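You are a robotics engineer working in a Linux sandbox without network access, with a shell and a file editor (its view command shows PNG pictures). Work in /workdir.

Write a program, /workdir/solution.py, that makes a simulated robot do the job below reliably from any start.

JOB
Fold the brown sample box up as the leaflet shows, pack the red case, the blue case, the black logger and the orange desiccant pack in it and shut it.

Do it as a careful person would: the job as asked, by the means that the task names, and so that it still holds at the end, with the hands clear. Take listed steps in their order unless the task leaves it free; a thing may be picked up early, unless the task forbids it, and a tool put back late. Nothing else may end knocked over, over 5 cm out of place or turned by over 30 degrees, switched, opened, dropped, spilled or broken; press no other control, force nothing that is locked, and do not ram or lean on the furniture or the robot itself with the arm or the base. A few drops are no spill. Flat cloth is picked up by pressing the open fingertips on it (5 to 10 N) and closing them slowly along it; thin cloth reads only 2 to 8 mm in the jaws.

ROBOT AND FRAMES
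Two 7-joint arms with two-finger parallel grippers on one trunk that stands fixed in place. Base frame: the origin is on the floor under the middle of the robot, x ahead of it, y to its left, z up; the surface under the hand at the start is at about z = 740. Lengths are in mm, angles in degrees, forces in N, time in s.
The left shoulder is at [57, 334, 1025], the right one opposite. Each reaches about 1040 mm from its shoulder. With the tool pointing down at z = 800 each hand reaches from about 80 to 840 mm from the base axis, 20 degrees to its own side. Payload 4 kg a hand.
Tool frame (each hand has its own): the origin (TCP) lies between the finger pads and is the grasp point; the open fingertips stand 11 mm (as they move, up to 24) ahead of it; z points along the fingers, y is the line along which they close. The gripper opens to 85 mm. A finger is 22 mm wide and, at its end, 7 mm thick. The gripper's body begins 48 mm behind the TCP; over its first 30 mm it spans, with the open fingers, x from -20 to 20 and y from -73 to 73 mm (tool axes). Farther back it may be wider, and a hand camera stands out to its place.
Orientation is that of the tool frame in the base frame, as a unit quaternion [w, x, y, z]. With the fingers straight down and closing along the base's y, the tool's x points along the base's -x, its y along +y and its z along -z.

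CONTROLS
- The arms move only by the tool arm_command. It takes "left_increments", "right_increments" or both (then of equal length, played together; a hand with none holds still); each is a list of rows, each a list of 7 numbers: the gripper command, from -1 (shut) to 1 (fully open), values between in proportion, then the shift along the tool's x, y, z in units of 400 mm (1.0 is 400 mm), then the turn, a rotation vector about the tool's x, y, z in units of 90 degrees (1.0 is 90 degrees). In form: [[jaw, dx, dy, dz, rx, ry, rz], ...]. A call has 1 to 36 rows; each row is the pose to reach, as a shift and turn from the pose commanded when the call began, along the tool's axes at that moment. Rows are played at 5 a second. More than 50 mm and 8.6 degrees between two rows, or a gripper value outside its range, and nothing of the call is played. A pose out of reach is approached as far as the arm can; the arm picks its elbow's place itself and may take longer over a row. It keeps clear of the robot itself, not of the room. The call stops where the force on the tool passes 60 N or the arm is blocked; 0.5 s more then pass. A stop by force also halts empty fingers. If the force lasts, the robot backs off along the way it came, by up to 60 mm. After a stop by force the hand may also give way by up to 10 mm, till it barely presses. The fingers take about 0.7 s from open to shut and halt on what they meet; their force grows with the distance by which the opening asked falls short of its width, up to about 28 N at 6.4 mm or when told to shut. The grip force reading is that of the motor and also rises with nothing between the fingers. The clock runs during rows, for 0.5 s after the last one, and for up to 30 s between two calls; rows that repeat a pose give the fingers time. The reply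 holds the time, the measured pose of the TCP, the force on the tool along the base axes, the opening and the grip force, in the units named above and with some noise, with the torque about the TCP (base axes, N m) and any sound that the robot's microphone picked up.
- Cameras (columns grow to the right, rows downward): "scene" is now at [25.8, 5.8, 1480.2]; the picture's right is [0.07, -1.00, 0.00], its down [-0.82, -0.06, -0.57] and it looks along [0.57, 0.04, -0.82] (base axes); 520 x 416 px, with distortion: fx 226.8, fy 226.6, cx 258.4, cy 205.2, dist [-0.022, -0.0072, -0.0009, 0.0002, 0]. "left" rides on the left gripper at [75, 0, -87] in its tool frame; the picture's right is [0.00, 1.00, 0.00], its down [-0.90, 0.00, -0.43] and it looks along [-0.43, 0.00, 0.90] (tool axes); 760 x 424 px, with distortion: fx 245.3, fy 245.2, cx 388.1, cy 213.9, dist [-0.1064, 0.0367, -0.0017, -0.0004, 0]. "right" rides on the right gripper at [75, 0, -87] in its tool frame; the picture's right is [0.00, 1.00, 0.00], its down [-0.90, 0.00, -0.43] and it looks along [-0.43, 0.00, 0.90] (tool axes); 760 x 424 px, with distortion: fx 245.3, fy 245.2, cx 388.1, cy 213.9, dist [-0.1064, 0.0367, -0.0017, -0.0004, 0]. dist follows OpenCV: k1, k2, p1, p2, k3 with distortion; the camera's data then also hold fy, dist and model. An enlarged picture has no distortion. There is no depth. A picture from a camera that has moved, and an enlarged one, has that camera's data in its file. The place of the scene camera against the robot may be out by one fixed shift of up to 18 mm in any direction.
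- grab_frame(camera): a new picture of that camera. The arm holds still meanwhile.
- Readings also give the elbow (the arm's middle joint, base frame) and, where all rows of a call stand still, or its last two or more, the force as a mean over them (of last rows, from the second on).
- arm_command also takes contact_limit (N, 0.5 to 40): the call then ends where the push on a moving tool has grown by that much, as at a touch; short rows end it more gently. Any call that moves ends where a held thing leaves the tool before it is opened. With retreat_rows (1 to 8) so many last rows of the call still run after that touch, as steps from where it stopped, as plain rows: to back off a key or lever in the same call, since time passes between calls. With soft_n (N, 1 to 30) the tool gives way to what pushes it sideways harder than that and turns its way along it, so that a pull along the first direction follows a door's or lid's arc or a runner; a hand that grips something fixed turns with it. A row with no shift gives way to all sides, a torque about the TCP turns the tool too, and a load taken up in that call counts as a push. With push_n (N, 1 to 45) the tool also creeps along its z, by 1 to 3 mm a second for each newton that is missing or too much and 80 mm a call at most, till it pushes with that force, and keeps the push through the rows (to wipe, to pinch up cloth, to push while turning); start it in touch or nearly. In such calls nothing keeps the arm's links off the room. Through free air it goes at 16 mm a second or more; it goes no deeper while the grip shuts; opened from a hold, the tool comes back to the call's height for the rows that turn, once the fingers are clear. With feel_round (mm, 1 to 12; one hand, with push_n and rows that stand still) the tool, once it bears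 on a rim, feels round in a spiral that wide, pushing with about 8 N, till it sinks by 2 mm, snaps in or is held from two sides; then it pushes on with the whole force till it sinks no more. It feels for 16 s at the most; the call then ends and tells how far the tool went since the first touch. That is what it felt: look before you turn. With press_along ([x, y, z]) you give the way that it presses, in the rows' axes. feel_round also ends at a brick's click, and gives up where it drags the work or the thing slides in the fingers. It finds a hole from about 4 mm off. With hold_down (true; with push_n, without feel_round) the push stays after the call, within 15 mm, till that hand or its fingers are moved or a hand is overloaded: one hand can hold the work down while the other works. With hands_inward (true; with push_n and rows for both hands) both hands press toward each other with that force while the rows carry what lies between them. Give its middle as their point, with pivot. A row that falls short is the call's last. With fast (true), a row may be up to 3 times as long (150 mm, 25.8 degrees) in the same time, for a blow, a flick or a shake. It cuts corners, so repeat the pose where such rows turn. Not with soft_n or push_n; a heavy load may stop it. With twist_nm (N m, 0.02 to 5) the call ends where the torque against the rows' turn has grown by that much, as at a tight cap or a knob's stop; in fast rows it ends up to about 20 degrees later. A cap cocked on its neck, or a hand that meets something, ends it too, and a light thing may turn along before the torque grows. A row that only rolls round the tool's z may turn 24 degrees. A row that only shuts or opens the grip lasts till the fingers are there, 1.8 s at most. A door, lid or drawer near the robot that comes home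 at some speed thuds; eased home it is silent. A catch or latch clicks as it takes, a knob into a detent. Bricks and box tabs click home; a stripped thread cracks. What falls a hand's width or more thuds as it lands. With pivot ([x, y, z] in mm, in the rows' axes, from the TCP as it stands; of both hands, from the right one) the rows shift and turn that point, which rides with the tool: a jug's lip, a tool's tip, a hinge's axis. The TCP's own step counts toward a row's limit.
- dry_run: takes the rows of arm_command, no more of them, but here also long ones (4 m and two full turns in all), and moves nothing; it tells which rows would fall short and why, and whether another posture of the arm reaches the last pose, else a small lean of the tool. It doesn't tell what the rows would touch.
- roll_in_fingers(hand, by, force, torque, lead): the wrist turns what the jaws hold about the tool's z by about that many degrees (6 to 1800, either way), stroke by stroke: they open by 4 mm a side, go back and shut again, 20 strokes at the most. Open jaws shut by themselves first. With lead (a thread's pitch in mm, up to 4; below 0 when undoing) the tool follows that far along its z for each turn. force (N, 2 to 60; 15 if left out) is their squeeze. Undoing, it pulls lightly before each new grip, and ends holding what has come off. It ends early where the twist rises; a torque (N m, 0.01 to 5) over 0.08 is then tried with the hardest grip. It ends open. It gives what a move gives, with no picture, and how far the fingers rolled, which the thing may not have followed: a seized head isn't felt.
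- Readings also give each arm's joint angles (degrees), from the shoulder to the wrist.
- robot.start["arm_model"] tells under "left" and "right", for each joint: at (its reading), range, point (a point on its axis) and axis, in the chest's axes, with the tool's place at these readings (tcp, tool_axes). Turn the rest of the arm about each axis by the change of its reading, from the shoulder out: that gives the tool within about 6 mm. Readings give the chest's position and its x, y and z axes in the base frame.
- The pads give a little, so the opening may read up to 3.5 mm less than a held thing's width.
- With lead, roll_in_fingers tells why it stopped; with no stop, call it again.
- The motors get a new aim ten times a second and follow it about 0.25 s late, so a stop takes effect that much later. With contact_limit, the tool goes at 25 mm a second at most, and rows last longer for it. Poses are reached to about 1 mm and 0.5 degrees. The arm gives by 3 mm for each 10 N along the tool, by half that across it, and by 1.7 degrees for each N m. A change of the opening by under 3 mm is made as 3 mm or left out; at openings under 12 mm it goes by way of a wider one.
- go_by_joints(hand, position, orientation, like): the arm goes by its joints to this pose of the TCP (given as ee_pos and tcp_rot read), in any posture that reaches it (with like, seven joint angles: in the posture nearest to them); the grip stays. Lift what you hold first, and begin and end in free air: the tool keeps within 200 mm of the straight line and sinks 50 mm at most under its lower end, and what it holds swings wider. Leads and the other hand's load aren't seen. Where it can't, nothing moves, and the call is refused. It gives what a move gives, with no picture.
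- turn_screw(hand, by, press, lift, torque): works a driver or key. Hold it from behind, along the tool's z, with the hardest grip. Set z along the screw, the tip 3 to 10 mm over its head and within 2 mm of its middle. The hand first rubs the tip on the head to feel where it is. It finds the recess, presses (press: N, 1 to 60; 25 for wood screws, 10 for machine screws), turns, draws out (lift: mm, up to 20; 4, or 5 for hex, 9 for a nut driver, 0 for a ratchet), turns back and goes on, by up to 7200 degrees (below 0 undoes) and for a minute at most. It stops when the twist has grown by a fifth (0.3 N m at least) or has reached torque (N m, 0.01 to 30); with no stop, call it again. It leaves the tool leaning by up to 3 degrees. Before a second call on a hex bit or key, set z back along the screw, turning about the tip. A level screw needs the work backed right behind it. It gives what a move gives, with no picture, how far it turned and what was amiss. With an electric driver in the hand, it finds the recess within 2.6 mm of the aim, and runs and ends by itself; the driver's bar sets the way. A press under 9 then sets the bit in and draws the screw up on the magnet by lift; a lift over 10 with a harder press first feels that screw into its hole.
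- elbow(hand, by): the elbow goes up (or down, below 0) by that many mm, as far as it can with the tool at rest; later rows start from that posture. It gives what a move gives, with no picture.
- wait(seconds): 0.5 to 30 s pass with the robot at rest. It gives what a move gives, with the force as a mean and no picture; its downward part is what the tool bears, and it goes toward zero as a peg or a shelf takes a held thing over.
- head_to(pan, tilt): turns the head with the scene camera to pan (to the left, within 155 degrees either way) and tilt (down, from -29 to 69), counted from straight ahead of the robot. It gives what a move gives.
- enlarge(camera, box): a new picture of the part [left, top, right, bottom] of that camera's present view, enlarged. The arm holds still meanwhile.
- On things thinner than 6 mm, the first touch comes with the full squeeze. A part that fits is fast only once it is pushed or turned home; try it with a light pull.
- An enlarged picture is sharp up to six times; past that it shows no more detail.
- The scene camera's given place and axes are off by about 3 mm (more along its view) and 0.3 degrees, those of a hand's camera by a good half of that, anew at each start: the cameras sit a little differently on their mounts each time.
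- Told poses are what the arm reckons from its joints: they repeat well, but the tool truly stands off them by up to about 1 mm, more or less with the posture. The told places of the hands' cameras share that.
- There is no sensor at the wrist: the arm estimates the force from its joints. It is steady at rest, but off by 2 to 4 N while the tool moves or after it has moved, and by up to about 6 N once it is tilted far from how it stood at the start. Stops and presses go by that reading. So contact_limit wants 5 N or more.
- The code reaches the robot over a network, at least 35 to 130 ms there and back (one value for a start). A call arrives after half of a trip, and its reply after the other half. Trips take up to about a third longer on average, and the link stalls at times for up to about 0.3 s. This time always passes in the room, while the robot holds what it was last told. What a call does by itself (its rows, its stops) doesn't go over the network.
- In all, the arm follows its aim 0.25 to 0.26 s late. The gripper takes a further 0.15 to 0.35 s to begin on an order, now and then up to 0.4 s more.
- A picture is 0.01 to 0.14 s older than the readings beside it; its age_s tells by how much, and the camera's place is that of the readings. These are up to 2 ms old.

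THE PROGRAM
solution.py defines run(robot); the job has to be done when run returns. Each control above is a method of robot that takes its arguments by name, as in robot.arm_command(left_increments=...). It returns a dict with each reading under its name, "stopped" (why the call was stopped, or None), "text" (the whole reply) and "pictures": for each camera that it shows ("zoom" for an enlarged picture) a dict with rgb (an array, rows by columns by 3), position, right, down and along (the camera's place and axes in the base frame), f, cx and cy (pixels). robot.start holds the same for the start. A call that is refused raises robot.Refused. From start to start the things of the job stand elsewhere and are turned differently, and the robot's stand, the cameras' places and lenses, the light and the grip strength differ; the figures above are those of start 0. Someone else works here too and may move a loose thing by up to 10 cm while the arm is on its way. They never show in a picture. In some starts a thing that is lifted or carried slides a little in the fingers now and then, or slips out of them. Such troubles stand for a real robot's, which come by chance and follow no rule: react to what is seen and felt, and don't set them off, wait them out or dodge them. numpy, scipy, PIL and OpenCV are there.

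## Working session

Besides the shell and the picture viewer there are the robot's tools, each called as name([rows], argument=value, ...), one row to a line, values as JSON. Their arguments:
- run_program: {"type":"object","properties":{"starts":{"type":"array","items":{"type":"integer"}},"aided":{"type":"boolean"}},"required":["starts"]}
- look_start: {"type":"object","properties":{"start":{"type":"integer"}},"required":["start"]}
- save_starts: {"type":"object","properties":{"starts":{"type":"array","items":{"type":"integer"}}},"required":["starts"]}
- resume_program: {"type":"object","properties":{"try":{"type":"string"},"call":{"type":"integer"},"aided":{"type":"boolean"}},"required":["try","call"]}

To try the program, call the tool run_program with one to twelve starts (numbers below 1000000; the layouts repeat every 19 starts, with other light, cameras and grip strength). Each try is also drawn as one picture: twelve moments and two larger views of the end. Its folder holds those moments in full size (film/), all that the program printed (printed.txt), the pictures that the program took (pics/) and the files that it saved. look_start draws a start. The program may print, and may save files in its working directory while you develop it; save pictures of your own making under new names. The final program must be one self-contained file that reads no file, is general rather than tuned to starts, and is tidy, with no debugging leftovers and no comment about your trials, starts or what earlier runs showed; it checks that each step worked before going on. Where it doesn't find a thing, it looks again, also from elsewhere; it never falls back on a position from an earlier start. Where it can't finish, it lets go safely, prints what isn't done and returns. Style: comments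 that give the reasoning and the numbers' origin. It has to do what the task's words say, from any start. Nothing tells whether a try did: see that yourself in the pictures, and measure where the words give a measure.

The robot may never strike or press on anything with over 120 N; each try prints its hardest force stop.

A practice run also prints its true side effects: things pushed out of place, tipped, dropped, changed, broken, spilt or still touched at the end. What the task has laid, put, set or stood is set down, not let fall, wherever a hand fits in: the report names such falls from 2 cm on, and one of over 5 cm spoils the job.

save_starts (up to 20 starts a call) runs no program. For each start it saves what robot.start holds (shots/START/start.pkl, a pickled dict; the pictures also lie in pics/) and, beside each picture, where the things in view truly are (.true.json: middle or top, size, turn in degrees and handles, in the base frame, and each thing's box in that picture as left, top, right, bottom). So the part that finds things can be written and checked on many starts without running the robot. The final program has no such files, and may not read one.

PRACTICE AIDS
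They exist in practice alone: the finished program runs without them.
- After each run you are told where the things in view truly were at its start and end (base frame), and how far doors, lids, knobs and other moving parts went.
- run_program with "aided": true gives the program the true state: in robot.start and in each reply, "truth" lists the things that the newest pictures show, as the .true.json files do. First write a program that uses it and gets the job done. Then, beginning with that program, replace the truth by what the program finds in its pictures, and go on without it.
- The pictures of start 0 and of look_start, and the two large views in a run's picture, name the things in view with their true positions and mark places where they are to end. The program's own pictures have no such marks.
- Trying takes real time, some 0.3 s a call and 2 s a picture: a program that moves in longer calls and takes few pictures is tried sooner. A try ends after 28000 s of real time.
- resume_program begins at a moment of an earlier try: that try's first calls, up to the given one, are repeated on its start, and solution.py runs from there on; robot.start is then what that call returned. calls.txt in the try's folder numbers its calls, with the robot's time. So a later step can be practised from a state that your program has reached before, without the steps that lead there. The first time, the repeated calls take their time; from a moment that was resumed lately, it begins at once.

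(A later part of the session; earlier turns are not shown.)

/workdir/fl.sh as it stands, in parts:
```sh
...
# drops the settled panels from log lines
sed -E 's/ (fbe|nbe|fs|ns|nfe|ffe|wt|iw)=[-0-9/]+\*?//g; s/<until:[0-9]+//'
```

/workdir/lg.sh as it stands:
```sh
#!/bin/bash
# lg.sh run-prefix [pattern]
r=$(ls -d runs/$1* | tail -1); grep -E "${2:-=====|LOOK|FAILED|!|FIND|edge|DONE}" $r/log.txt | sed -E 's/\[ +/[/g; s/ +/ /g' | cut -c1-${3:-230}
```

```bash
cd /workdir && ./lg.sh 054 "=====|LOOK|FAILED|PRINT|roll_front_in:[0-9]+<until|DONE|let_go|!" 250 | sed -E 's/ (fbe|nbe|fs|ns)=[-0-9/]+\*?//g; s/<until:[0-9]+//' | cut -c1-150 | head -50
```

```text
216 let_go:847<let_go:1529 L[1. 77. 21.6] e[0.1 -0.4 0.9] F[1.4 0. 0.4] w26 | ffe=90 fw=88 iw=112 nfe=90 wt=38
217 let_go:848<let_go:1529 L[0.9 79. 201. ] e[0.1 1.7 -5. ] F[0.1 -0.3 -1.1] w25 | ffe=86 fw=52 iw=71 nfe=86 wt=24
218 let_go:848<let_go:1529 R[64.9 77.8 210.9] e[-1.1 -0.6 0.4] F[0.4 -0.8 -0.7] w0 | ffe=86 fw=52 iw=71 nfe=86 wt=24
227 LOOK recover:1067<run:1689 1.4s at [399.4 -192. 22.6] ERR[-0.6 -1. -0.4] n348 r0.58 fw=54/52 wt=4/24* iw=92/71* nfe=84 ffe=84/86
===== 10 roll the inner wall in and lock it call 227 t 423.4
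230 LOOK hold:827<roll_front_in:1156 0.3s at [398.7 -191.7 22.6] ERR[-1.3 -0.7 -0.4] n207 r0.50 fw=54/52 wt=4/24* iw=92/71* nfe=84/86 ffe=84/86
234 LOOK hold:831<roll_front_in:1156 0.3s at [398.7 -191.8 22.7] ERR[-1.3 -0.8 -0.3] n211 r0.45 fw=54/52 wt=4/24* iw=91/71* nfe=84/86 ffe=84/86
238 roll_front_in:1172 L[0.6 54.5 35. ] e[0.6 1.2 0.1] F[0.8 1.2 1.1] w60 hF[-6. -1. 30.] | ffe=89 fw=88 iw=71 nfe=89 wt=25
239 roll_front_in:1173 L[-0.5 60.7 37.5] e[-0.4 1.1 0.2] F[1.1 1.2 0.6] w49 hF[-6. -1. 30.] | ffe=89 fw=88 iw=80 nfe=89 wt=19
240 roll_front_in:1176 L[-0.7 65.4 37.5] e[-0.5 0.8 0.7] F[-0. 1.5 3. ] w47 hF[-6. -1. 30.] | ffe=89 fw=84 iw=98 nfe=89 wt=6
241 roll_front_in:1176 L[-0.5 66.9 37.2] e[-0.4 -0.2 6.9] F[0.4 1.9 11.7] w47 hF[-5. -1. 30.] | ffe=88 fw=82 iw=99 nfe=89 wt=6
242 roll_front_in:1176 L[-0.6 68.6 36.6] e[-0.5 -1. 11.9] F[-0. 4.6 19.7] w47 hF[-5. -1. 30.] | ffe=88 fw=80 iw=99 nfe=88 wt=8
243 roll_front_in:1176 L[-0.6 70.3 30.9] e[-0.5 -2.2 10.8] F[-0. 3. 16.3] w46 hF[-5. -1. 30.] | ffe=88 fw=78 iw=105 nfe=88 wt=12
244 roll_front_in:1176 L[-0.8 70.2 29.8] e[-0.7 -5.5 12.5] F[0.5 -2.4 17. ] w46 hF[-5. -1. 30.] | ffe=88 fw=78 iw=106 nfe=88 wt=12
245 roll_front_in:1176 L[-0.7 70.3 28.5] e[-0.6 -7.2 13.2] F[1.1 -6.1 17.1] w45 hF[-5. -1. 30.] | ffe=88 fw=78 iw=108 nfe=88 wt=12
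246 roll_front_in:1180 R[65.5 76.9 74.9] e[0.5 -1. -0. ] F[-0.3 -1.2 -0.8] w0 | bw=-2 ffe=89 fw=80 iw=113 nfe=89 wt=12
248 LOOK roll_front_in:1182 0.7s at [400.6 -192.3 23. ] ERR[0.7 -2.5 -0. ] n106 r0.71 fw=71/80* wt=5/12* iw=81/113* nfe=83/89 ffe=83/89
253 roll_front_in:1184 R[65.3 77.2 75.3] e[0.3 -0.7 0.4] F[-1. 0.7 -1.3] w0 | ffe=89 fw=84 iw=125 nfe=89 wt=5
254 roll_front_in:1185 L[-1.1 75.7 18.1] e[-1. -2. 3.1] F[2.3 0.3 4.3] w40 | ffe=89 fw=84 iw=126 nfe=89 wt=5
255 roll_front_in:1186 L[-1. 79.9 72.6] e[-0.6 1.9 -2.4] F[-1.6 1.6 -7.3] w36 | ffe=89 fw=86 iw=129 nfe=89 wt=5
 ! 259 ['stopped in row 24 (left hand): the held thing left the tool; the commanded pose is now the measured one']
266 let_go:847<let_go:1529 L[-218.2 -113.1 190.3] e[-0.1 0.2 0.3] F[1.2 0.2 -0.9] w41 | ffe=86 fw=51 iw=75 nfe=87 wt=20
267 let_go:848<let_go:1529 L[-217.6 -112.9 210.2] e[0.5 0.3 -0.1] F[0.4 0. 0.7] w41 | ffe=86 fw=51 iw=75 nfe=87 wt=20
268 let_go:848<let_go:1529 R[146.8 -394.8 210.4] e[0.2 0.2 0.1] F[-0.7 -0. -0.7] w0 | ffe=86 fw=51 iw=75 nfe=87 wt=20
272 LOOK roll_front_in:1189 1.5s at [552.4 2.3 -29.4] ERR[123.4 155.3 -164.4] n49 r1.41 fw=93/51* wt=92/20* iw=88/75* nfe=83/87 ffe=82/86
PRINT 272 folding the front wall: the box cannot be made out
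273 let_go:847<let_go:1529 L[-298.8 219. 286. ] e[0.2 -0.1 0. ] F[1.3 -1. 1.2] w53 | fw=51 iw=75 nfe=87 wt=20
282 let_go:847<let_go:1529 L[-18.4 229.5 189.4] e[-0. -0.3 -0.6] F[3.3 -0.9 2.6] w65 | ffe=86 fw=51 iw=75 nfe=87 wt=20
283 let_go:848<let_go:1529 L[-18.4 230.6 209.6] e[0. 0.8 -0.7] F[1.6 -0.8 -0.6] w65 | ffe=86 fw=51 iw=75 nfe=87 wt=20
284 let_go:848<let_go:1529 R[4. -230.1 211.2] e[0.4 -0.2 0.9] F[-0.4 1. 0.2] w0 | ffe=86 fw=51 iw=75 nfe=87 wt=20
288 LOOK recover:1067 1.2s at [555.1 -1.3 -31.5] ERR[126.1 151.7 -166.5] n56 r1.46 fw=92/51* wt=92/20* iw=88/75* nfe=83/87 ffe=81/86
PRINT 288 Could not roll the inner wall in and lock it: the box cannot be made out.
289 let_go:847<let_go:1529 L[-310.6 209.9 286.3] e[0.5 0.1 -0.2] F[1. -0.7 -0.2] w77 | fw=51 iw=75 nfe=87 wt=20
 ! 290 ['left hand out of reach, approached as far as the arm can: row 9 (row 9: joint 6 at its end (1 is at the shoulder); short by 10.0 mm and 1.0 d
PRINT 290 Could not roll the inner wall in and lock it: the left hand was stopped: out of reach.
290 DONE at [555.1 -1.3 -31.5] ERR[126.1 151.7 -166.5] n56 r1.46 fw=92/51* wt=92/20* iw=88/75* nfe=83/87 ffe=81/86
FAILED gave up
PRINT 290 FAILED 10 roll the inner wall in and lock it gave up 290
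```

```bash
cd /workdir; ls; wc -l src/*.py; cat mk.py; cat src/a_geometry.py src/d_motion.py
```

```text
drop.txt
ed.py
exp.py
feas.py
fl.sh
lg.sh
lib.py
lib_v1.py
mk.py
mk.sh
out.sh
pics
rect.py
runs
sh2.py
sh3.py
sheet.py
shots
solution.py
src
src_046
start0
steps.py
steps_v1.py
t1.py
t10.py
t11.py
t12.py
t2.py
t3.py
t4.py
t5.py
t6.py
t7.py
t8.py
t9.py
tab.py
top.py
v
  155 src/a_geometry.py
  217 src/b_vision.py
  108 src/c_goods.py
  167 src/d_motion.py
  102 src/dev.py
  277 src/e_bench.py
  409 src/f_fold.py
  238 src/g_pack.py
   26 src/h_run.py
 1699 total
# usage: mk.py [stop] [run-dir first]   builds the development solution.py
import sys,glob,pickle,zlib,base64
src=''.join(open(f).read() for f in sorted(glob.glob('src/[a-h]_*.py')))
a=sys.argv[1:];stop=int(a[0]) if a else 99;state='';first=0;call=0
if len(a)>1:
    d=glob.glob(f'runs/{a[1]}*')[0];first=int(a[2]);s=pickle.load(open(d+'/states.pkl','rb'))[first];call=int(a[3]) if len(a)>3 else s['call']
    state=base64.b64encode(zlib.compress(pickle.dumps(s))).decode();print('resume',d[5:],'call',call)
open('solution.py','w').write(src+f'STOP={stop};FIRST={first};RESUME_CALL={call};STATE={state!r};OVER={a[4] if len(a)>4 else {}}\n'+open('src/dev.py').read())
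compile(open('solution.py').read(),'s','exec')
"""Fold the brown sample box, pack the four goods in it and shut it.

Lengths are in mm, angles in degrees, forces in N.  The box frame has its origin
on the table under the middle of the base; v points to the front wall (the
robot's left) and u away from the robot.
"""
from collections import namedtuple

import cv2
import numpy as np
from scipy.spatial.transform import Rotation

TABLE_Z = 740.0
HANDS = ('left', 'right')
SIDE = {'left': 1, 'right': -1}          # which way along v each hand's shoulder lies
OTHER = {'left': 'right', 'right': 'left'}
inv = np.linalg.inv
norm = np.linalg.norm


class Failed(Exception):
    """A step did not work and cannot be made good."""


def sin(deg):
    return np.sin(np.radians(deg))


def cos(deg):
    return np.cos(np.radians(deg))


def wrap(deg, period=360):
    return (deg + period / 2) % period - period / 2


def turn(axis, deg):
    axis = np.asarray(axis, float)
    return cv2.Rodrigues(axis * (np.radians(deg) / norm(axis)))[0]


def frame(point=(0, 0, 0), axes=np.eye(3)):
    m = np.eye(4)
    m[:3, :3], m[:3, 3] = axes, point
    return m


def flat_frame(x, y, yaw, z=TABLE_Z):
    return frame((x, y, z), turn((0, 0, 1), yaw))


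def carry(m, points):
    return np.asarray(points, float) @ m[:3, :3].T + m[:3, 3]


def rect(u0, u1, v0, v1):
    return [(u0, v0), (u1, v0), (u1, v1), (u0, v1)]


# ---------------------------------------------------------------- the blank
# Measured from rectified close-ups of the flat blank.  Each panel is
# (parent, a point on its crease, the way it lies from the crease, outline).
CARD = 3.0
PANELS = {
    'base': (None, None, None, rect(-91.5, 91.5, -81.5, 81.5)),
    'front wall': ('base', (0, 81.5), (0, 1), rect(-93, 93, 81.5, 129.5)),
    'wall top': ('front wall', (0, 129.5), (0, 1), rect(-89, 89, 129.5, 136.5)),
    'inner wall': ('wall top', (0, 136.5), (0, 1),
                   [(-89, 136.5), (89, 136.5), (86, 183.3), (-86, 183.3)]),
    'back wall': ('base', (0, -81.5), (0, -1), rect(-91.5, 91.5, -130, -81.5)),
    'lid': ('back wall', (0, -130), (0, -1), rect(-87.5, 87.5, -282.5, -130)),
    'flap': ('lid', (0, -282.5), (0, -1), [(-82, -282.5), (82, -282.5), (70, -322), (-70, -322)]),
}
END = {-1: 'near', 1: 'far'}
for _s, _end in END.items():
    PANELS[f'{_end} side'] = ('base', (91.5 * _s, 0), (_s, 0), rect(91.5 * _s, 140 * _s, -78.3, 78.3))
    for _e, _name, _tip in ((1, 'front', 138.5), (-1, 'back', 133.5)):
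        PANELS[f'{_end} {_name} ear'] = (
            f'{_end} side', (0, 78.3 * _e), (0, _e),
            [(u * _s, v * _e) for u, v in
             ((94.5, 78.3), (138, 78.3), (138, _tip - 19), (128, _tip), (94.5, _tip))])
    PANELS[f'{_end} wing'] = (
        'lid', (87.5 * _s, 0), (_s, 0),
        [(u * _s, v) for u, v in ((87.5, -276), (126.5, -261), (126.5, -180.5), (118, -163.7),
                                  (109, -149.4), (102, -142), (95.7, -138.6), (87.5, -136.5))])


def outline_samples(outline, step=7.0):
    """Points along an outline, each with the edge's direction and its outward normal."""
    corners = np.array(outline, float)
    rows = []
    for a, b in zip(corners, np.roll(corners, -1, 0)):
        length = norm(b - a)
        along = (b - a) / length
        out = np.array([along[1], -along[0]])
        out *= np.sign(out @ (a - corners.mean(0)))
        n = max(1, round(length / step))
        rows += [np.r_[a + (b - a) * (i + .5) / n, along, out] for i in range(n)]
    return np.array(rows)


class Box:
    """Where the box stands and how far each crease is folded."""

    SAMPLES = {name: outline_samples(p[3]) for name, p in PANELS.items()}
    # The inner wall's two tabs (u 33 to 68) stand 3 mm proud of the modelled edge.
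    _s = SAMPLES['inner wall']
    SAMPLES['inner wall'] = _s[(_s[:, 1] < 183) | (np.abs(np.abs(_s[:, 0]) - 50) > 21)]

    def __init__(self):
        self.values = dict.fromkeys(['x', 'y', 'yaw', *list(PANELS)[1:]], 0.0)
        self.lid_down = False      # lid pressed on the table: the tray tips up instead

    def __getitem__(self, key):
        return self.values[key]

    def __setitem__(self, key, value):
        self.values[key] = float(value)

    def frame(self):
        return flat_frame(self['x'], self['y'], self['yaw'])

    def panel_frames(self):
        """For each panel, the map from the flat blank's coordinates to the base frame."""
        frames = {'base': np.eye(4)}
        for name, (parent, crease, out, _) in PANELS.items():
            if parent:
                axes = turn((out[1], -out[0], 0), self[name])
                pivot = np.array([*crease, CARD / 2])
                frames[name] = frames[parent] @ frame(pivot - axes @ pivot, axes)
        root = self.frame() @ (inv(frames['back wall']) if self.lid_down else np.eye(4))
        return {name: root @ m for name, m in frames.items()}

    def solids(self):
        """Each panel as a cloud of points on the rims of its two faces."""
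        clouds = {}
        for name, m in self.panel_frames().items():
            rim = np.r_[PANELS[name][3], self.SAMPLES[name][::2, :2]]
            clouds[name] = carry(m, np.r_[np.c_[rim, 0 * rim[:, 0]], np.c_[rim, 0 * rim[:, 0] + CARD]])
        return clouds

    def edges(self):
        """Rim points on the lower face, the step to the upper face, and the rim's two directions."""
        parts = []
        for name, m in self.panel_frames().items():
            s = self.SAMPLES[name]
            parts.append([s[:, :2] @ m[:3, :2].T + m[:3, 3], np.tile(m[:3, 2] * CARD, (len(s), 1)),
                          s[:, 2:4] @ m[:3, :2].T, s[:, 4:6] @ m[:3, :2].T])
        return np.concatenate(parts, axis=1)


def hangs_on(name, crease):
    return name is not None and (name == crease or hangs_on(PANELS[name][0], crease))


# ---------------------------------------------------------------- the arms
SHOULDER = {hand: np.array([58, 334 * SIDE[hand], 1025]) for hand in HANDS}
TIP = 24.0          # shut fingertips stand this far ahead of the TCP
WRIST = 334.0       # and this far ahead of the wrist's middle
# Spins run upward from here, so that a swing never meets the end of joint 7.
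LEAST_SPIN = {'left': -50, 'right': -320}


def lean(along_u, along_v, spin):
    """Tool axes: fingers down, spun about the vertical, then the wrist leant over.

    At spin 0 the jaws close along v and the camera is on the robot's side.
    """
    tilt = np.hypot(along_u, along_v)
    over = turn((-along_v, along_u, 0), tilt) if tilt > 1e-9 else np.eye(3)
    return over @ turn((0, 0, 1), spin) @ np.diag([-1., 1, -1])


def lean_of(hand, axes):
    """The inverse of lean()."""
    up = -axes[:, 2]
    over = up[:2] / (norm(up[:2]) + 1e-12) * np.degrees(np.arccos(np.clip(up[2], -1, 1)))
    upright = lean(*over, 0).T @ axes
    spin = -np.degrees(np.arctan2(upright[1, 0], upright[0, 0]))
    return np.r_[over, (spin - LEAST_SPIN[hand]) % 360 + LEAST_SPIN[hand]]


def swing(hand, start, end):
    """Poses from one to another that spin the way round which the wrist allows."""
    a, b = lean_of(hand, start[:3, :3]), lean_of(hand, end[:3, :3])
    shares = np.linspace(0, 1, int(np.abs(b - a).max() / 30) + 2)[1:]
    return [frame(start[:3, 3] + (end - start)[:3, 3] * s, lean(*(a + (b - a) * s))) for s in shares]


def tip_ahead(opening):
    """How far the fingertips stand ahead of the TCP; they swing on 57.5 mm links."""
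    return TIP - 57.5 * (.995 - np.sqrt(1 - ((opening / 2 - 5.8) / 57.5) ** 2))


def raised(pose, height):
    """The pose, lifted if need be to this height of the TCP over the table."""
    return frame((*pose[:2, 3], max(pose[2, 3], TABLE_Z + height)), pose[:3, :3])


class Arms:
    """Plays paths of TCP poses, given in the base frame."""

    def __init__(self, robot):
        self.robot, self.state = robot, robot.start
        self.aim = {hand: self.pose(hand) for hand in HANDS}
        self.jaws = {hand: self.opening(hand) for hand in HANDS}

    def call(self, control, **arguments):
        try:
            reply = getattr(self.robot, control)(**arguments)
        except self.robot.Refused as refusal:
            raise Failed(f'{control} was refused: {refusal}') from None
        if 'left_ee_pos' in reply:
            self.state = reply
        return reply

    def pose(self, hand):
        w, x, y, z = self.state[hand + '_tcp_rot']
        return frame(self.state[hand + '_ee_pos'], Rotation.from_quat([x, y, z, w]).as_matrix())

    def opening(self, hand):
        return self.state[hand + '_opening']

    def force(self, hand):
        return np.array(self.state[hand + '_wrist_force'])

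    def wait(self, seconds):
        self.call('wait', seconds=seconds)

    def rows(self, hand, path, step):
        """The path cut into rows of at most `step` mm and 8 degrees."""
        rows = []
        for a, b in zip([self.aim[hand]] + path, path):
            twist = Rotation.from_matrix(a[:3, :3].T @ b[:3, :3]).as_rotvec()
            n = int(np.ceil(max(norm((b - a)[:3, 3]) / step, np.degrees(norm(twist)) / 8, 1) - 1e-6))
            rows += [frame(a[:3, 3] + (b - a)[:3, 3] * s, a[:3, :3] @ cv2.Rodrigues(twist * s)[0])
                     for s in np.linspace(0, 1, n + 1)[1:]]
        return rows

    def increments(self, hand, rows):
        """As many of the rows as one call takes, in the form that it takes them."""
        grip = float(np.clip(self.jaws[hand] / 42.5 - 1, -1, 1))
        increments = []
        for row in rows[:36]:
            change = inv(self.aim[hand]) @ row
            twist = Rotation.from_matrix(change[:3, :3]).as_rotvec(degrees=True)
            if norm(twist) > 165:        # beyond half a turn a rotation vector flips
                break
            increments.append([grip, *(change[:3, 3] / 400).tolist(), *(twist / 90).tolist()])
        return increments

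    def play(self, rows, **options):
        """One call, with rows for one hand or both.  Tells why it stopped, or None."""
        increments = {hand: self.increments(hand, rows[hand]) for hand in rows}
        reply = self.call('arm_command', **{hand + '_increments': increments[hand] for hand in rows}, **options)
        for hand in rows:
            self.aim[hand] = rows[hand][len(increments[hand]) - 1]
            if f'{hand} hand out of reach' in reply['text']:
                self.aim[hand] = self.pose(hand)
                reply['stopped'] = reply['stopped'] or 'out of reach'
            elif "on the row's line" in reply['text']:        # a touch; these are all made straight down
                self.aim[hand] = frame((0, 0, (self.pose(hand) - self.aim[hand])[2, 3])) @ self.aim[hand]
        if 'commanded pose is now the measured' in reply['text']:
            # This takes the push off a hand that stood still, too: it is given back at once.
            idle = {hand: [self.aim[hand]] * 2 for hand in HANDS
                    if hand not in rows and norm((self.aim[hand] - self.pose(hand))[:3, 3]) > 3}
            self.aim = {hand: self.pose(hand) for hand in HANDS}
            if idle and 'passed its limit' not in str(reply['stopped']):
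                self.play(idle)
        return reply['stopped']

    def move(self, hand, path, step=45, jaws=None, **options):
        """Moves one hand along a path.  With a contact_limit, tells whether it met something."""
        path = [path] if isinstance(path, np.ndarray) else list(path)
        if jaws is not None:
            self.jaws[hand] = jaws
        while path:
            path = self.rows(hand, path, step)
            n = len(self.increments(hand, path))
            played, path = path[:n], path[n:]
            stopped = self.play({hand: played}, **options)
            gaps = [norm((row - self.aim[hand])[:3, 3]) for row in played]
            if stopped and 'left the tool' in stopped:
                # Card coming free of the fingers also ends a call; go on from the nearest row.
                path = played[int(np.argmin(gaps)):] + path
            elif stopped and 'contact_limit' in options:
                return True
            elif stopped:
                raise Failed(f'the {hand} hand was stopped: {stopped}')
            elif not path and gaps[-1] > 12:
                raise Failed(f'the {hand} hand cannot reach its aim')
        return False

    def settle(self, hand):
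        """In free air, makes up for the arm's sag and for the rounding of the readings."""
        aim = self.aim[hand]
        for _ in range(2):       # a stretched arm is still creeping when it is first read
            miss = (self.pose(hand) - aim)[:3, 3]
            if 1.2 < norm(miss) < 15 and norm(self.force(hand)) < 6:
                self.aim[hand] = frame(miss) @ aim
                self.move(hand, aim)

    def grip(self, hand, jaws):
        self.move(hand, [self.aim[hand]] * 3, jaws=jaws)

    def rise(self, hand, height):
        """Straight up, to at least this height of the TCP over the table."""
        clear = raised(self.aim[hand], max(height, self.pose(hand)[2, 3] - TABLE_Z))
        try:
            if clear[2, 3] > self.aim[hand][2, 3] + 1:
                self.move(hand, clear)
        except Failed:
            if self.pose(hand)[2, 3] < TABLE_Z + 100:       # above the walls, a stretched arm may fall short
                raise

    def by_joints(self, hand, pose, like):
        x, y, z, w = Rotation.from_matrix(pose[:3, :3]).as_quat().tolist()
        self.call('go_by_joints', hand=hand, position=pose[:3, 3].tolist(),
                  orientation=[w, x, y, z], like=like)
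        self.aim[hand] = self.pose(hand)
```

```bash
cd /workdir; cat src/e_bench.py
```

```text
# ---------------------------------------------------------------- work at the table
# With their hands here, the arms hide nothing of the work from the scene camera.
CLEAR = {'left': (400, 340, 1050), 'right': (360, -500, 1050)}


class Bench:
    """The robot at its table: looking for the box, moving about it, holding and sliding it."""

    def __init__(self, robot):
        self.arms = Arms(robot)
        self.box = Box()
        self.cameras = {'scene': Camera(12, .3), 'left': Camera(1.7, .17), 'right': Camera(1.7, .17)}
        self.overview = None        # the scene camera's whole picture
        self.room = None            # for each cell of GRID, mm to the nearest obstacle
        self.table_edge = None      # x of the table's near edge
        self.holder = None          # (hand, v) of the fingertip that pins the box down
        self.idle_force = None      # what that hand read just before it touched
        self.softness = None        # and how far it gave way, in mm for each N

    # Poses and readings in the box frame.

    def tip(self, point, axes, at=(0, 0, TIP)):
        """The TCP pose that puts the tool's point `at` on `point`."""
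        return self.box.frame() @ frame(point, axes) @ frame(-np.array(at, float))

    def tip_now(self, hand, at=(0, 0, TIP)):
        return carry(inv(self.box.frame()) @ self.arms.pose(hand), at)

    def force(self, hand):
        return self.arms.force(hand) @ self.box.frame()[:3, :3]

    def touch(self, point, normal, axes):
        """The pose in which the rim of the shut fingertips meets a surface at `point`."""
        normal = np.array(normal, float)
        return self.tip(point + normal * (np.abs(normal @ axes[:, :2]) @ (10, 6)), axes)

    # Looking.

    def view(self, camera):
        return View(self.arms.call('grab_frame', camera=camera)['pictures'][camera], self.cameras[camera])

    def zoom(self, points, margin):
        """An enlarged scene picture of these points."""
        pixels, depth = self.overview.project(points)
        margin = margin * self.overview.focal[0] / depth.mean()
        size = self.overview.shape[::-1]
        low = np.clip(pixels.min(0) - margin, 0, np.subtract(size, 40))
        high = np.clip(pixels.max(0) + margin, low + 40, size)
        reply = self.arms.call('enlarge', camera='scene', box=[int(v) for v in (*low, *high)])
        return View(reply['pictures']['zoom'], self.cameras['scene'])

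    def zoom_box(self):
        return self.zoom(np.concatenate(list(self.box.solids().values())), 45)

    def look(self, hands=HANDS, **expected):
        """Measures the box's place, and the creases named (name=expected angle) afresh."""
        box = self.box
        expected = {name.replace('_', ' '): angle for name, angle in expected.items()}
        box.values.update(expected)
        before = dict(box.values)
        views = [self.zoom_box()] + [self.view(hand) for hand in hands]
        for lost in range(3):
            if lost:
                # Someone has moved the box, or the arms hide it: search the whole table.
                if lost == 2:
                    self.clear_view()
                    views = views[:1]
                box.values.update(before)
                search_box(self.view('scene'), box, range(-45, 46, 5))
                views[0] = self.zoom_box()
            if read_box(views, box, expected):
                return
        raise Failed('the box cannot be made out')

    def clear_view(self):
        """The joint angles put the elbows up and leave joint 7 room for every later spin."""
        self.let_go()
        self.arms.by_joints('left', frame(CLEAR['left'], lean(0, 0, 270)), [0, 5, 0, 100, 0, 75, -90])
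        self.arms.by_joints('right', frame(CLEAR['right'], lean(0, 0, -270)), [-30, 5, 0, 100, 0, 75, -60])

    def survey(self):
        """Finds the blank, learns the cameras' errors from it and maps the free table."""
        self.clear_view()
        box = self.box
        for pan in (-8, -30, 15):
            self.arms.call('head_to', pan=pan, tilt=60)
            self.overview = self.view('scene')
            box['x'], box['y'] = 460, -120
            if search_box(self.overview, box, range(-180, 180, 5)) > 90000:     # the blank has 125000 mm2
                break
        else:
            raise Failed('the blank is not to be seen')
        for _ in range(3):
            if self.calibrate():
                break
            self.clear_view()
            search_box(self.view('scene'), box, range(-45, 46, 5))
        else:
            raise Failed("the blank's outline does not fit the pictures")
        self.map_table()

    def calibrate(self):
        """Each hand pictures its end of the blank twice, half a turn apart, so its errors cancel."""
        views = [self.zoom_box()]
        middle = carry(self.box.frame(), (0, -65, 0))
        for spin in (90, 270):
            for hand in HANDS:
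                place = (max(middle[0], 420), middle[1] + SIDE[hand] * 160, TABLE_Z + 250)
                self.go(hand, frame(place, lean(0, SIDE[hand] * 8, SIDE[hand] * spin)), 0)
            views += [self.view(hand) for hand in HANDS]
        return fit_box(views, self.box, cameras=self.cameras.values(), reach=30)

    def map_table(self):
        """Distances to the leaflet, the goods' board and all else that is neither table nor blank."""
        view = self.overview
        table = from_above(view, view.table) > .5
        free = np.uint8(table | (from_above(view, view.card) > .5))
        ahead = (GRID[0, :, 1] > -420) & (GRID[0, :, 1] < 20)
        first = np.argmax(cv2.erode(np.uint8(table), np.ones((3, 3)))[:, ahead], 0)
        edge = int(np.percentile(first, 20))       # the blank may hide much of the edge
        self.table_edge = GRID[edge, 0, 0]
        free[:edge + 3] = 1
        free = cv2.morphologyEx(free, cv2.MORPH_CLOSE, np.ones((3, 3)))
        parts = cv2.connectedComponents(free, connectivity=4)[1]
        self.room = cv2.distanceTransform(np.uint8(parts == parts[0, 0]), cv2.DIST_L2, 5) * CELL

    def room_at(self, x, y):
        row, col = (np.clip(np.int32(np.round((c - start) / CELL)), 0, n - 1)
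                    for c, start, n in zip((x, y), GRID[0, 0], GRID.shape))
        return self.room[row, col]

    # Moving about.

    def go(self, hand, pose, jaws=None, height=110, via=None):
        """Up, across and down to a pose; `via` is a v along which to pass the other hand."""
        self.arms.rise(hand, height)
        ends = [self.arms.aim[hand], raised(pose, height)]
        if via is not None:
            across = self.box.frame()[:3, 1]
            ends = [frame(m[:3, 3] + across * (via - carry(inv(self.box.frame()), m[:3, 3])[1]), m[:3, :3])
                    for m in ends]
        self.arms.move(hand, [ends[0], *swing(hand, *ends), raised(pose, height), pose], jaws=jaws)
        if norm(self.arms.force(hand)) > 14:
            raise Failed(f'the {hand} hand has met something')
        self.arms.settle(hand)

    def park(self, hand, v=230, height=130):
        """Out of the other hand's way, with the camera on the box."""
        self.go(hand, self.tip((0, SIDE[hand] * v, 190), lean(0, SIDE[hand] * 35, SIDE[hand] * 270)),
                height=height)

    def press(self, hand, pose, newtons):
        """From 15 mm above `pose`, down until the hand presses that hard (the arm gives 1 to 3 N/mm)."""
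        self.arms.move(hand, frame((0, 0, 15)) @ pose)
        self.idle_force = self.force(hand)
        depth = newtons / 3 - 5
        for _ in range(5):
            self.arms.move(hand, frame((0, 0, -depth)) @ pose, 6)
            felt = (self.force(hand) - self.idle_force)[2]
            self.softness = np.clip((self.arms.pose(hand) - self.arms.aim[hand])[2, 3] / max(felt, 3), .25, 1)
            if felt > newtons - 3:
                return
            depth += np.clip((newtons - felt) * self.softness, 2, 16)
        raise Failed('the fingertip finds nothing to press on')

    def hold(self, hand, v, tilt=20, height=110):
        """Pins the card at (0, v) with one fingertip, leaning away from the other hand.

        27 N at a friction of 0.33 on the table and 0.8 on the pad outlast a 14 N push.
        """
        axes = lean(0, SIDE[hand] * tilt, SIDE[hand] * 270)
        if self.holder and self.holder[0] == OTHER[hand]:
            self.park(OTHER[hand])
            self.holder = None
        for _ in range(4):
            if self.holder == (hand, v) and norm(self.tip_now(hand)[:2] - (0, v)) < 14:
                return
            self.holder = None
            self.go(hand, self.tip((0, v, 70), axes), 0, height)
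            self.look([hand])
            if norm(self.tip_now(hand)[:2] - (0, v)) < 14:
                self.press(hand, self.tip((0, v, 0), axes), 27)
                self.holder = hand, v
                self.look([hand])
        raise Failed('the box will not stay under the finger')

    def brace(self, against):
        """The holding finger leans 5 N into the push to come, so that it does not give way."""
        hand = self.holder[0]
        for _ in range(3):
            miss = np.r_[5 * np.array(against), -27] + self.force(hand) - self.idle_force
            if np.abs(miss).max() < 2.5:
                break
            shift = self.box.frame()[:3, :3] @ (miss * self.softness * (1, 1, .7)).clip(-10, 10)
            self.arms.move(hand, frame(shift) @ self.arms.aim[hand], 4)

    def let_go(self):
        for hand in HANDS:
            if self.arms.opening(hand) > 1.5:
                self.arms.grip(hand, min(85, self.arms.opening(hand) + 12))
            self.arms.rise(hand, 230)
        self.holder = None

    def awkwardness(self, work, x, y, yaw=0):
        """How ill a place of the box suits some work; 0 is easy, and up to about 3 will do.

        The arms work well with the wrist 285 to 700 mm from the shoulder and 160 mm or more
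        ahead of the trunk; the spots that the work sweeps need free table; and the base must
        lie on the table with 15 mm to spare.
        """
        def over(excess, unit):
            return (np.maximum(excess, 0) / unit) ** 2

        hand_poses, spots = work
        axes = turn((0, 0, 1), yaw)
        cost = over(self.table_edge + 107 - x, 4) + over(420 - x, 50) + over(abs(wrap(yaw)) - 2, 2)
        for hand, point, tilt in hand_poses:
            wrist = axes @ (point - WRIST * lean(*tilt, 0)[:, 2]) + (0, 0, TABLE_Z)
            dx, dy, dz = wrist - SHOULDER[hand]
            span = np.sqrt((x + dx) ** 2 + (y + dy) ** 2 + dz ** 2)
            cost = cost + over(285 - span, 10) + over(span - 700, 6)
            cost = cost + over(160 - x - wrist[0], 6) * (np.abs(y + wrist[1]) < 334)
        for u, v in spots:
            room = self.room_at(*(np.add(at, step) for at, step in zip((x, y), axes @ (u, v, 0))))
            cost = cost + over(14 - room, 5) + 30 * (room == 0)
        return cost

    def best_place(self, work):
        x, y = np.meshgrid(np.arange(300., 540, 4), np.arange(-330., -70, 4))
        cost = self.awkwardness(work, x, y)
        # Smoothing keeps the choice off the brink, as a slide ends some mm from its aim.
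        best = np.argmin(cv2.blur(cost, (5, 5)) + np.hypot(x - self.box['x'], y - self.box['y']) / 100)
        return x.flat[best], y.flat[best], cost.flat[best]

    def slide(self, work):
        """Slides the box to where the work is easiest, under one fingertip of each hand.

        A pad grips the card little better than the card does the table.  So the fingers stand
        as far apart as they can, to have leverage, and go a fifth farther than the box should.
        """
        box = self.box
        x, y, least = self.best_place(work)
        places = {'left': (0, 158 if box['front wall'] < 15 else 30, 0), 'right': (0, -300, 0)}
        axes = {hand: lean(0, SIDE[hand] * 18, SIDE[hand] * 270) for hand in HANDS}

        def finger(hand, at, z=0):
            return frame(carry(at, places[hand]) + (0, 0, z), axes[hand]) @ frame((0, 0, -TIP))

        for slack in (1, 1, 1.5, 2, 3, 5, 8):
            start = np.array([box['x'], box['y'], wrap(box['yaw'])])
            if self.awkwardness(work, *start) < least + slack:
                return
            if self.holder:
                self.arms.rise(self.holder[0], 110)
                self.holder = None
            for hand in reversed(HANDS):
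                self.go(hand, finger(hand, box.frame(), 70), 0)
            self.look()
            if any(norm(self.tip_now(hand)[:2] - places[hand][:2]) > 14 for hand in HANDS):
                continue
            for hand in HANDS:
                self.press(hand, finger(hand, box.frame()), 12)
            start = np.array([box['x'], box['y'], wrap(box['yaw'])])
            way = (x, y, 0) - start
            depths = {hand: (self.arms.aim[hand] - finger(hand, box.frame()))[2, 3] for hand in HANDS}
            route = np.linspace(start, start + way * 1.2, min(36, int(norm(way * (1, 1, 4)) / 6) + 3))
            self.arms.play({hand: [finger(hand, flat_frame(*p), depths[hand]) for p in route] for hand in HANDS})
            # The arms have given way by some mm under the drag: make that up.
            lag = {hand: (self.arms.aim[hand] - self.arms.pose(hand))[:2, 3] for hand in HANDS}
            self.arms.play({hand: [frame((*lag[hand].clip(-6, 6), 0)) @ self.arms.aim[hand]] * 2 for hand in HANDS})
            box['x'], box['y'], box['yaw'] = x, y, 0
            for hand in HANDS:
                self.arms.rise(hand, 130)
            self.look()
        raise Failed('the box cannot be slid into reach')
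```

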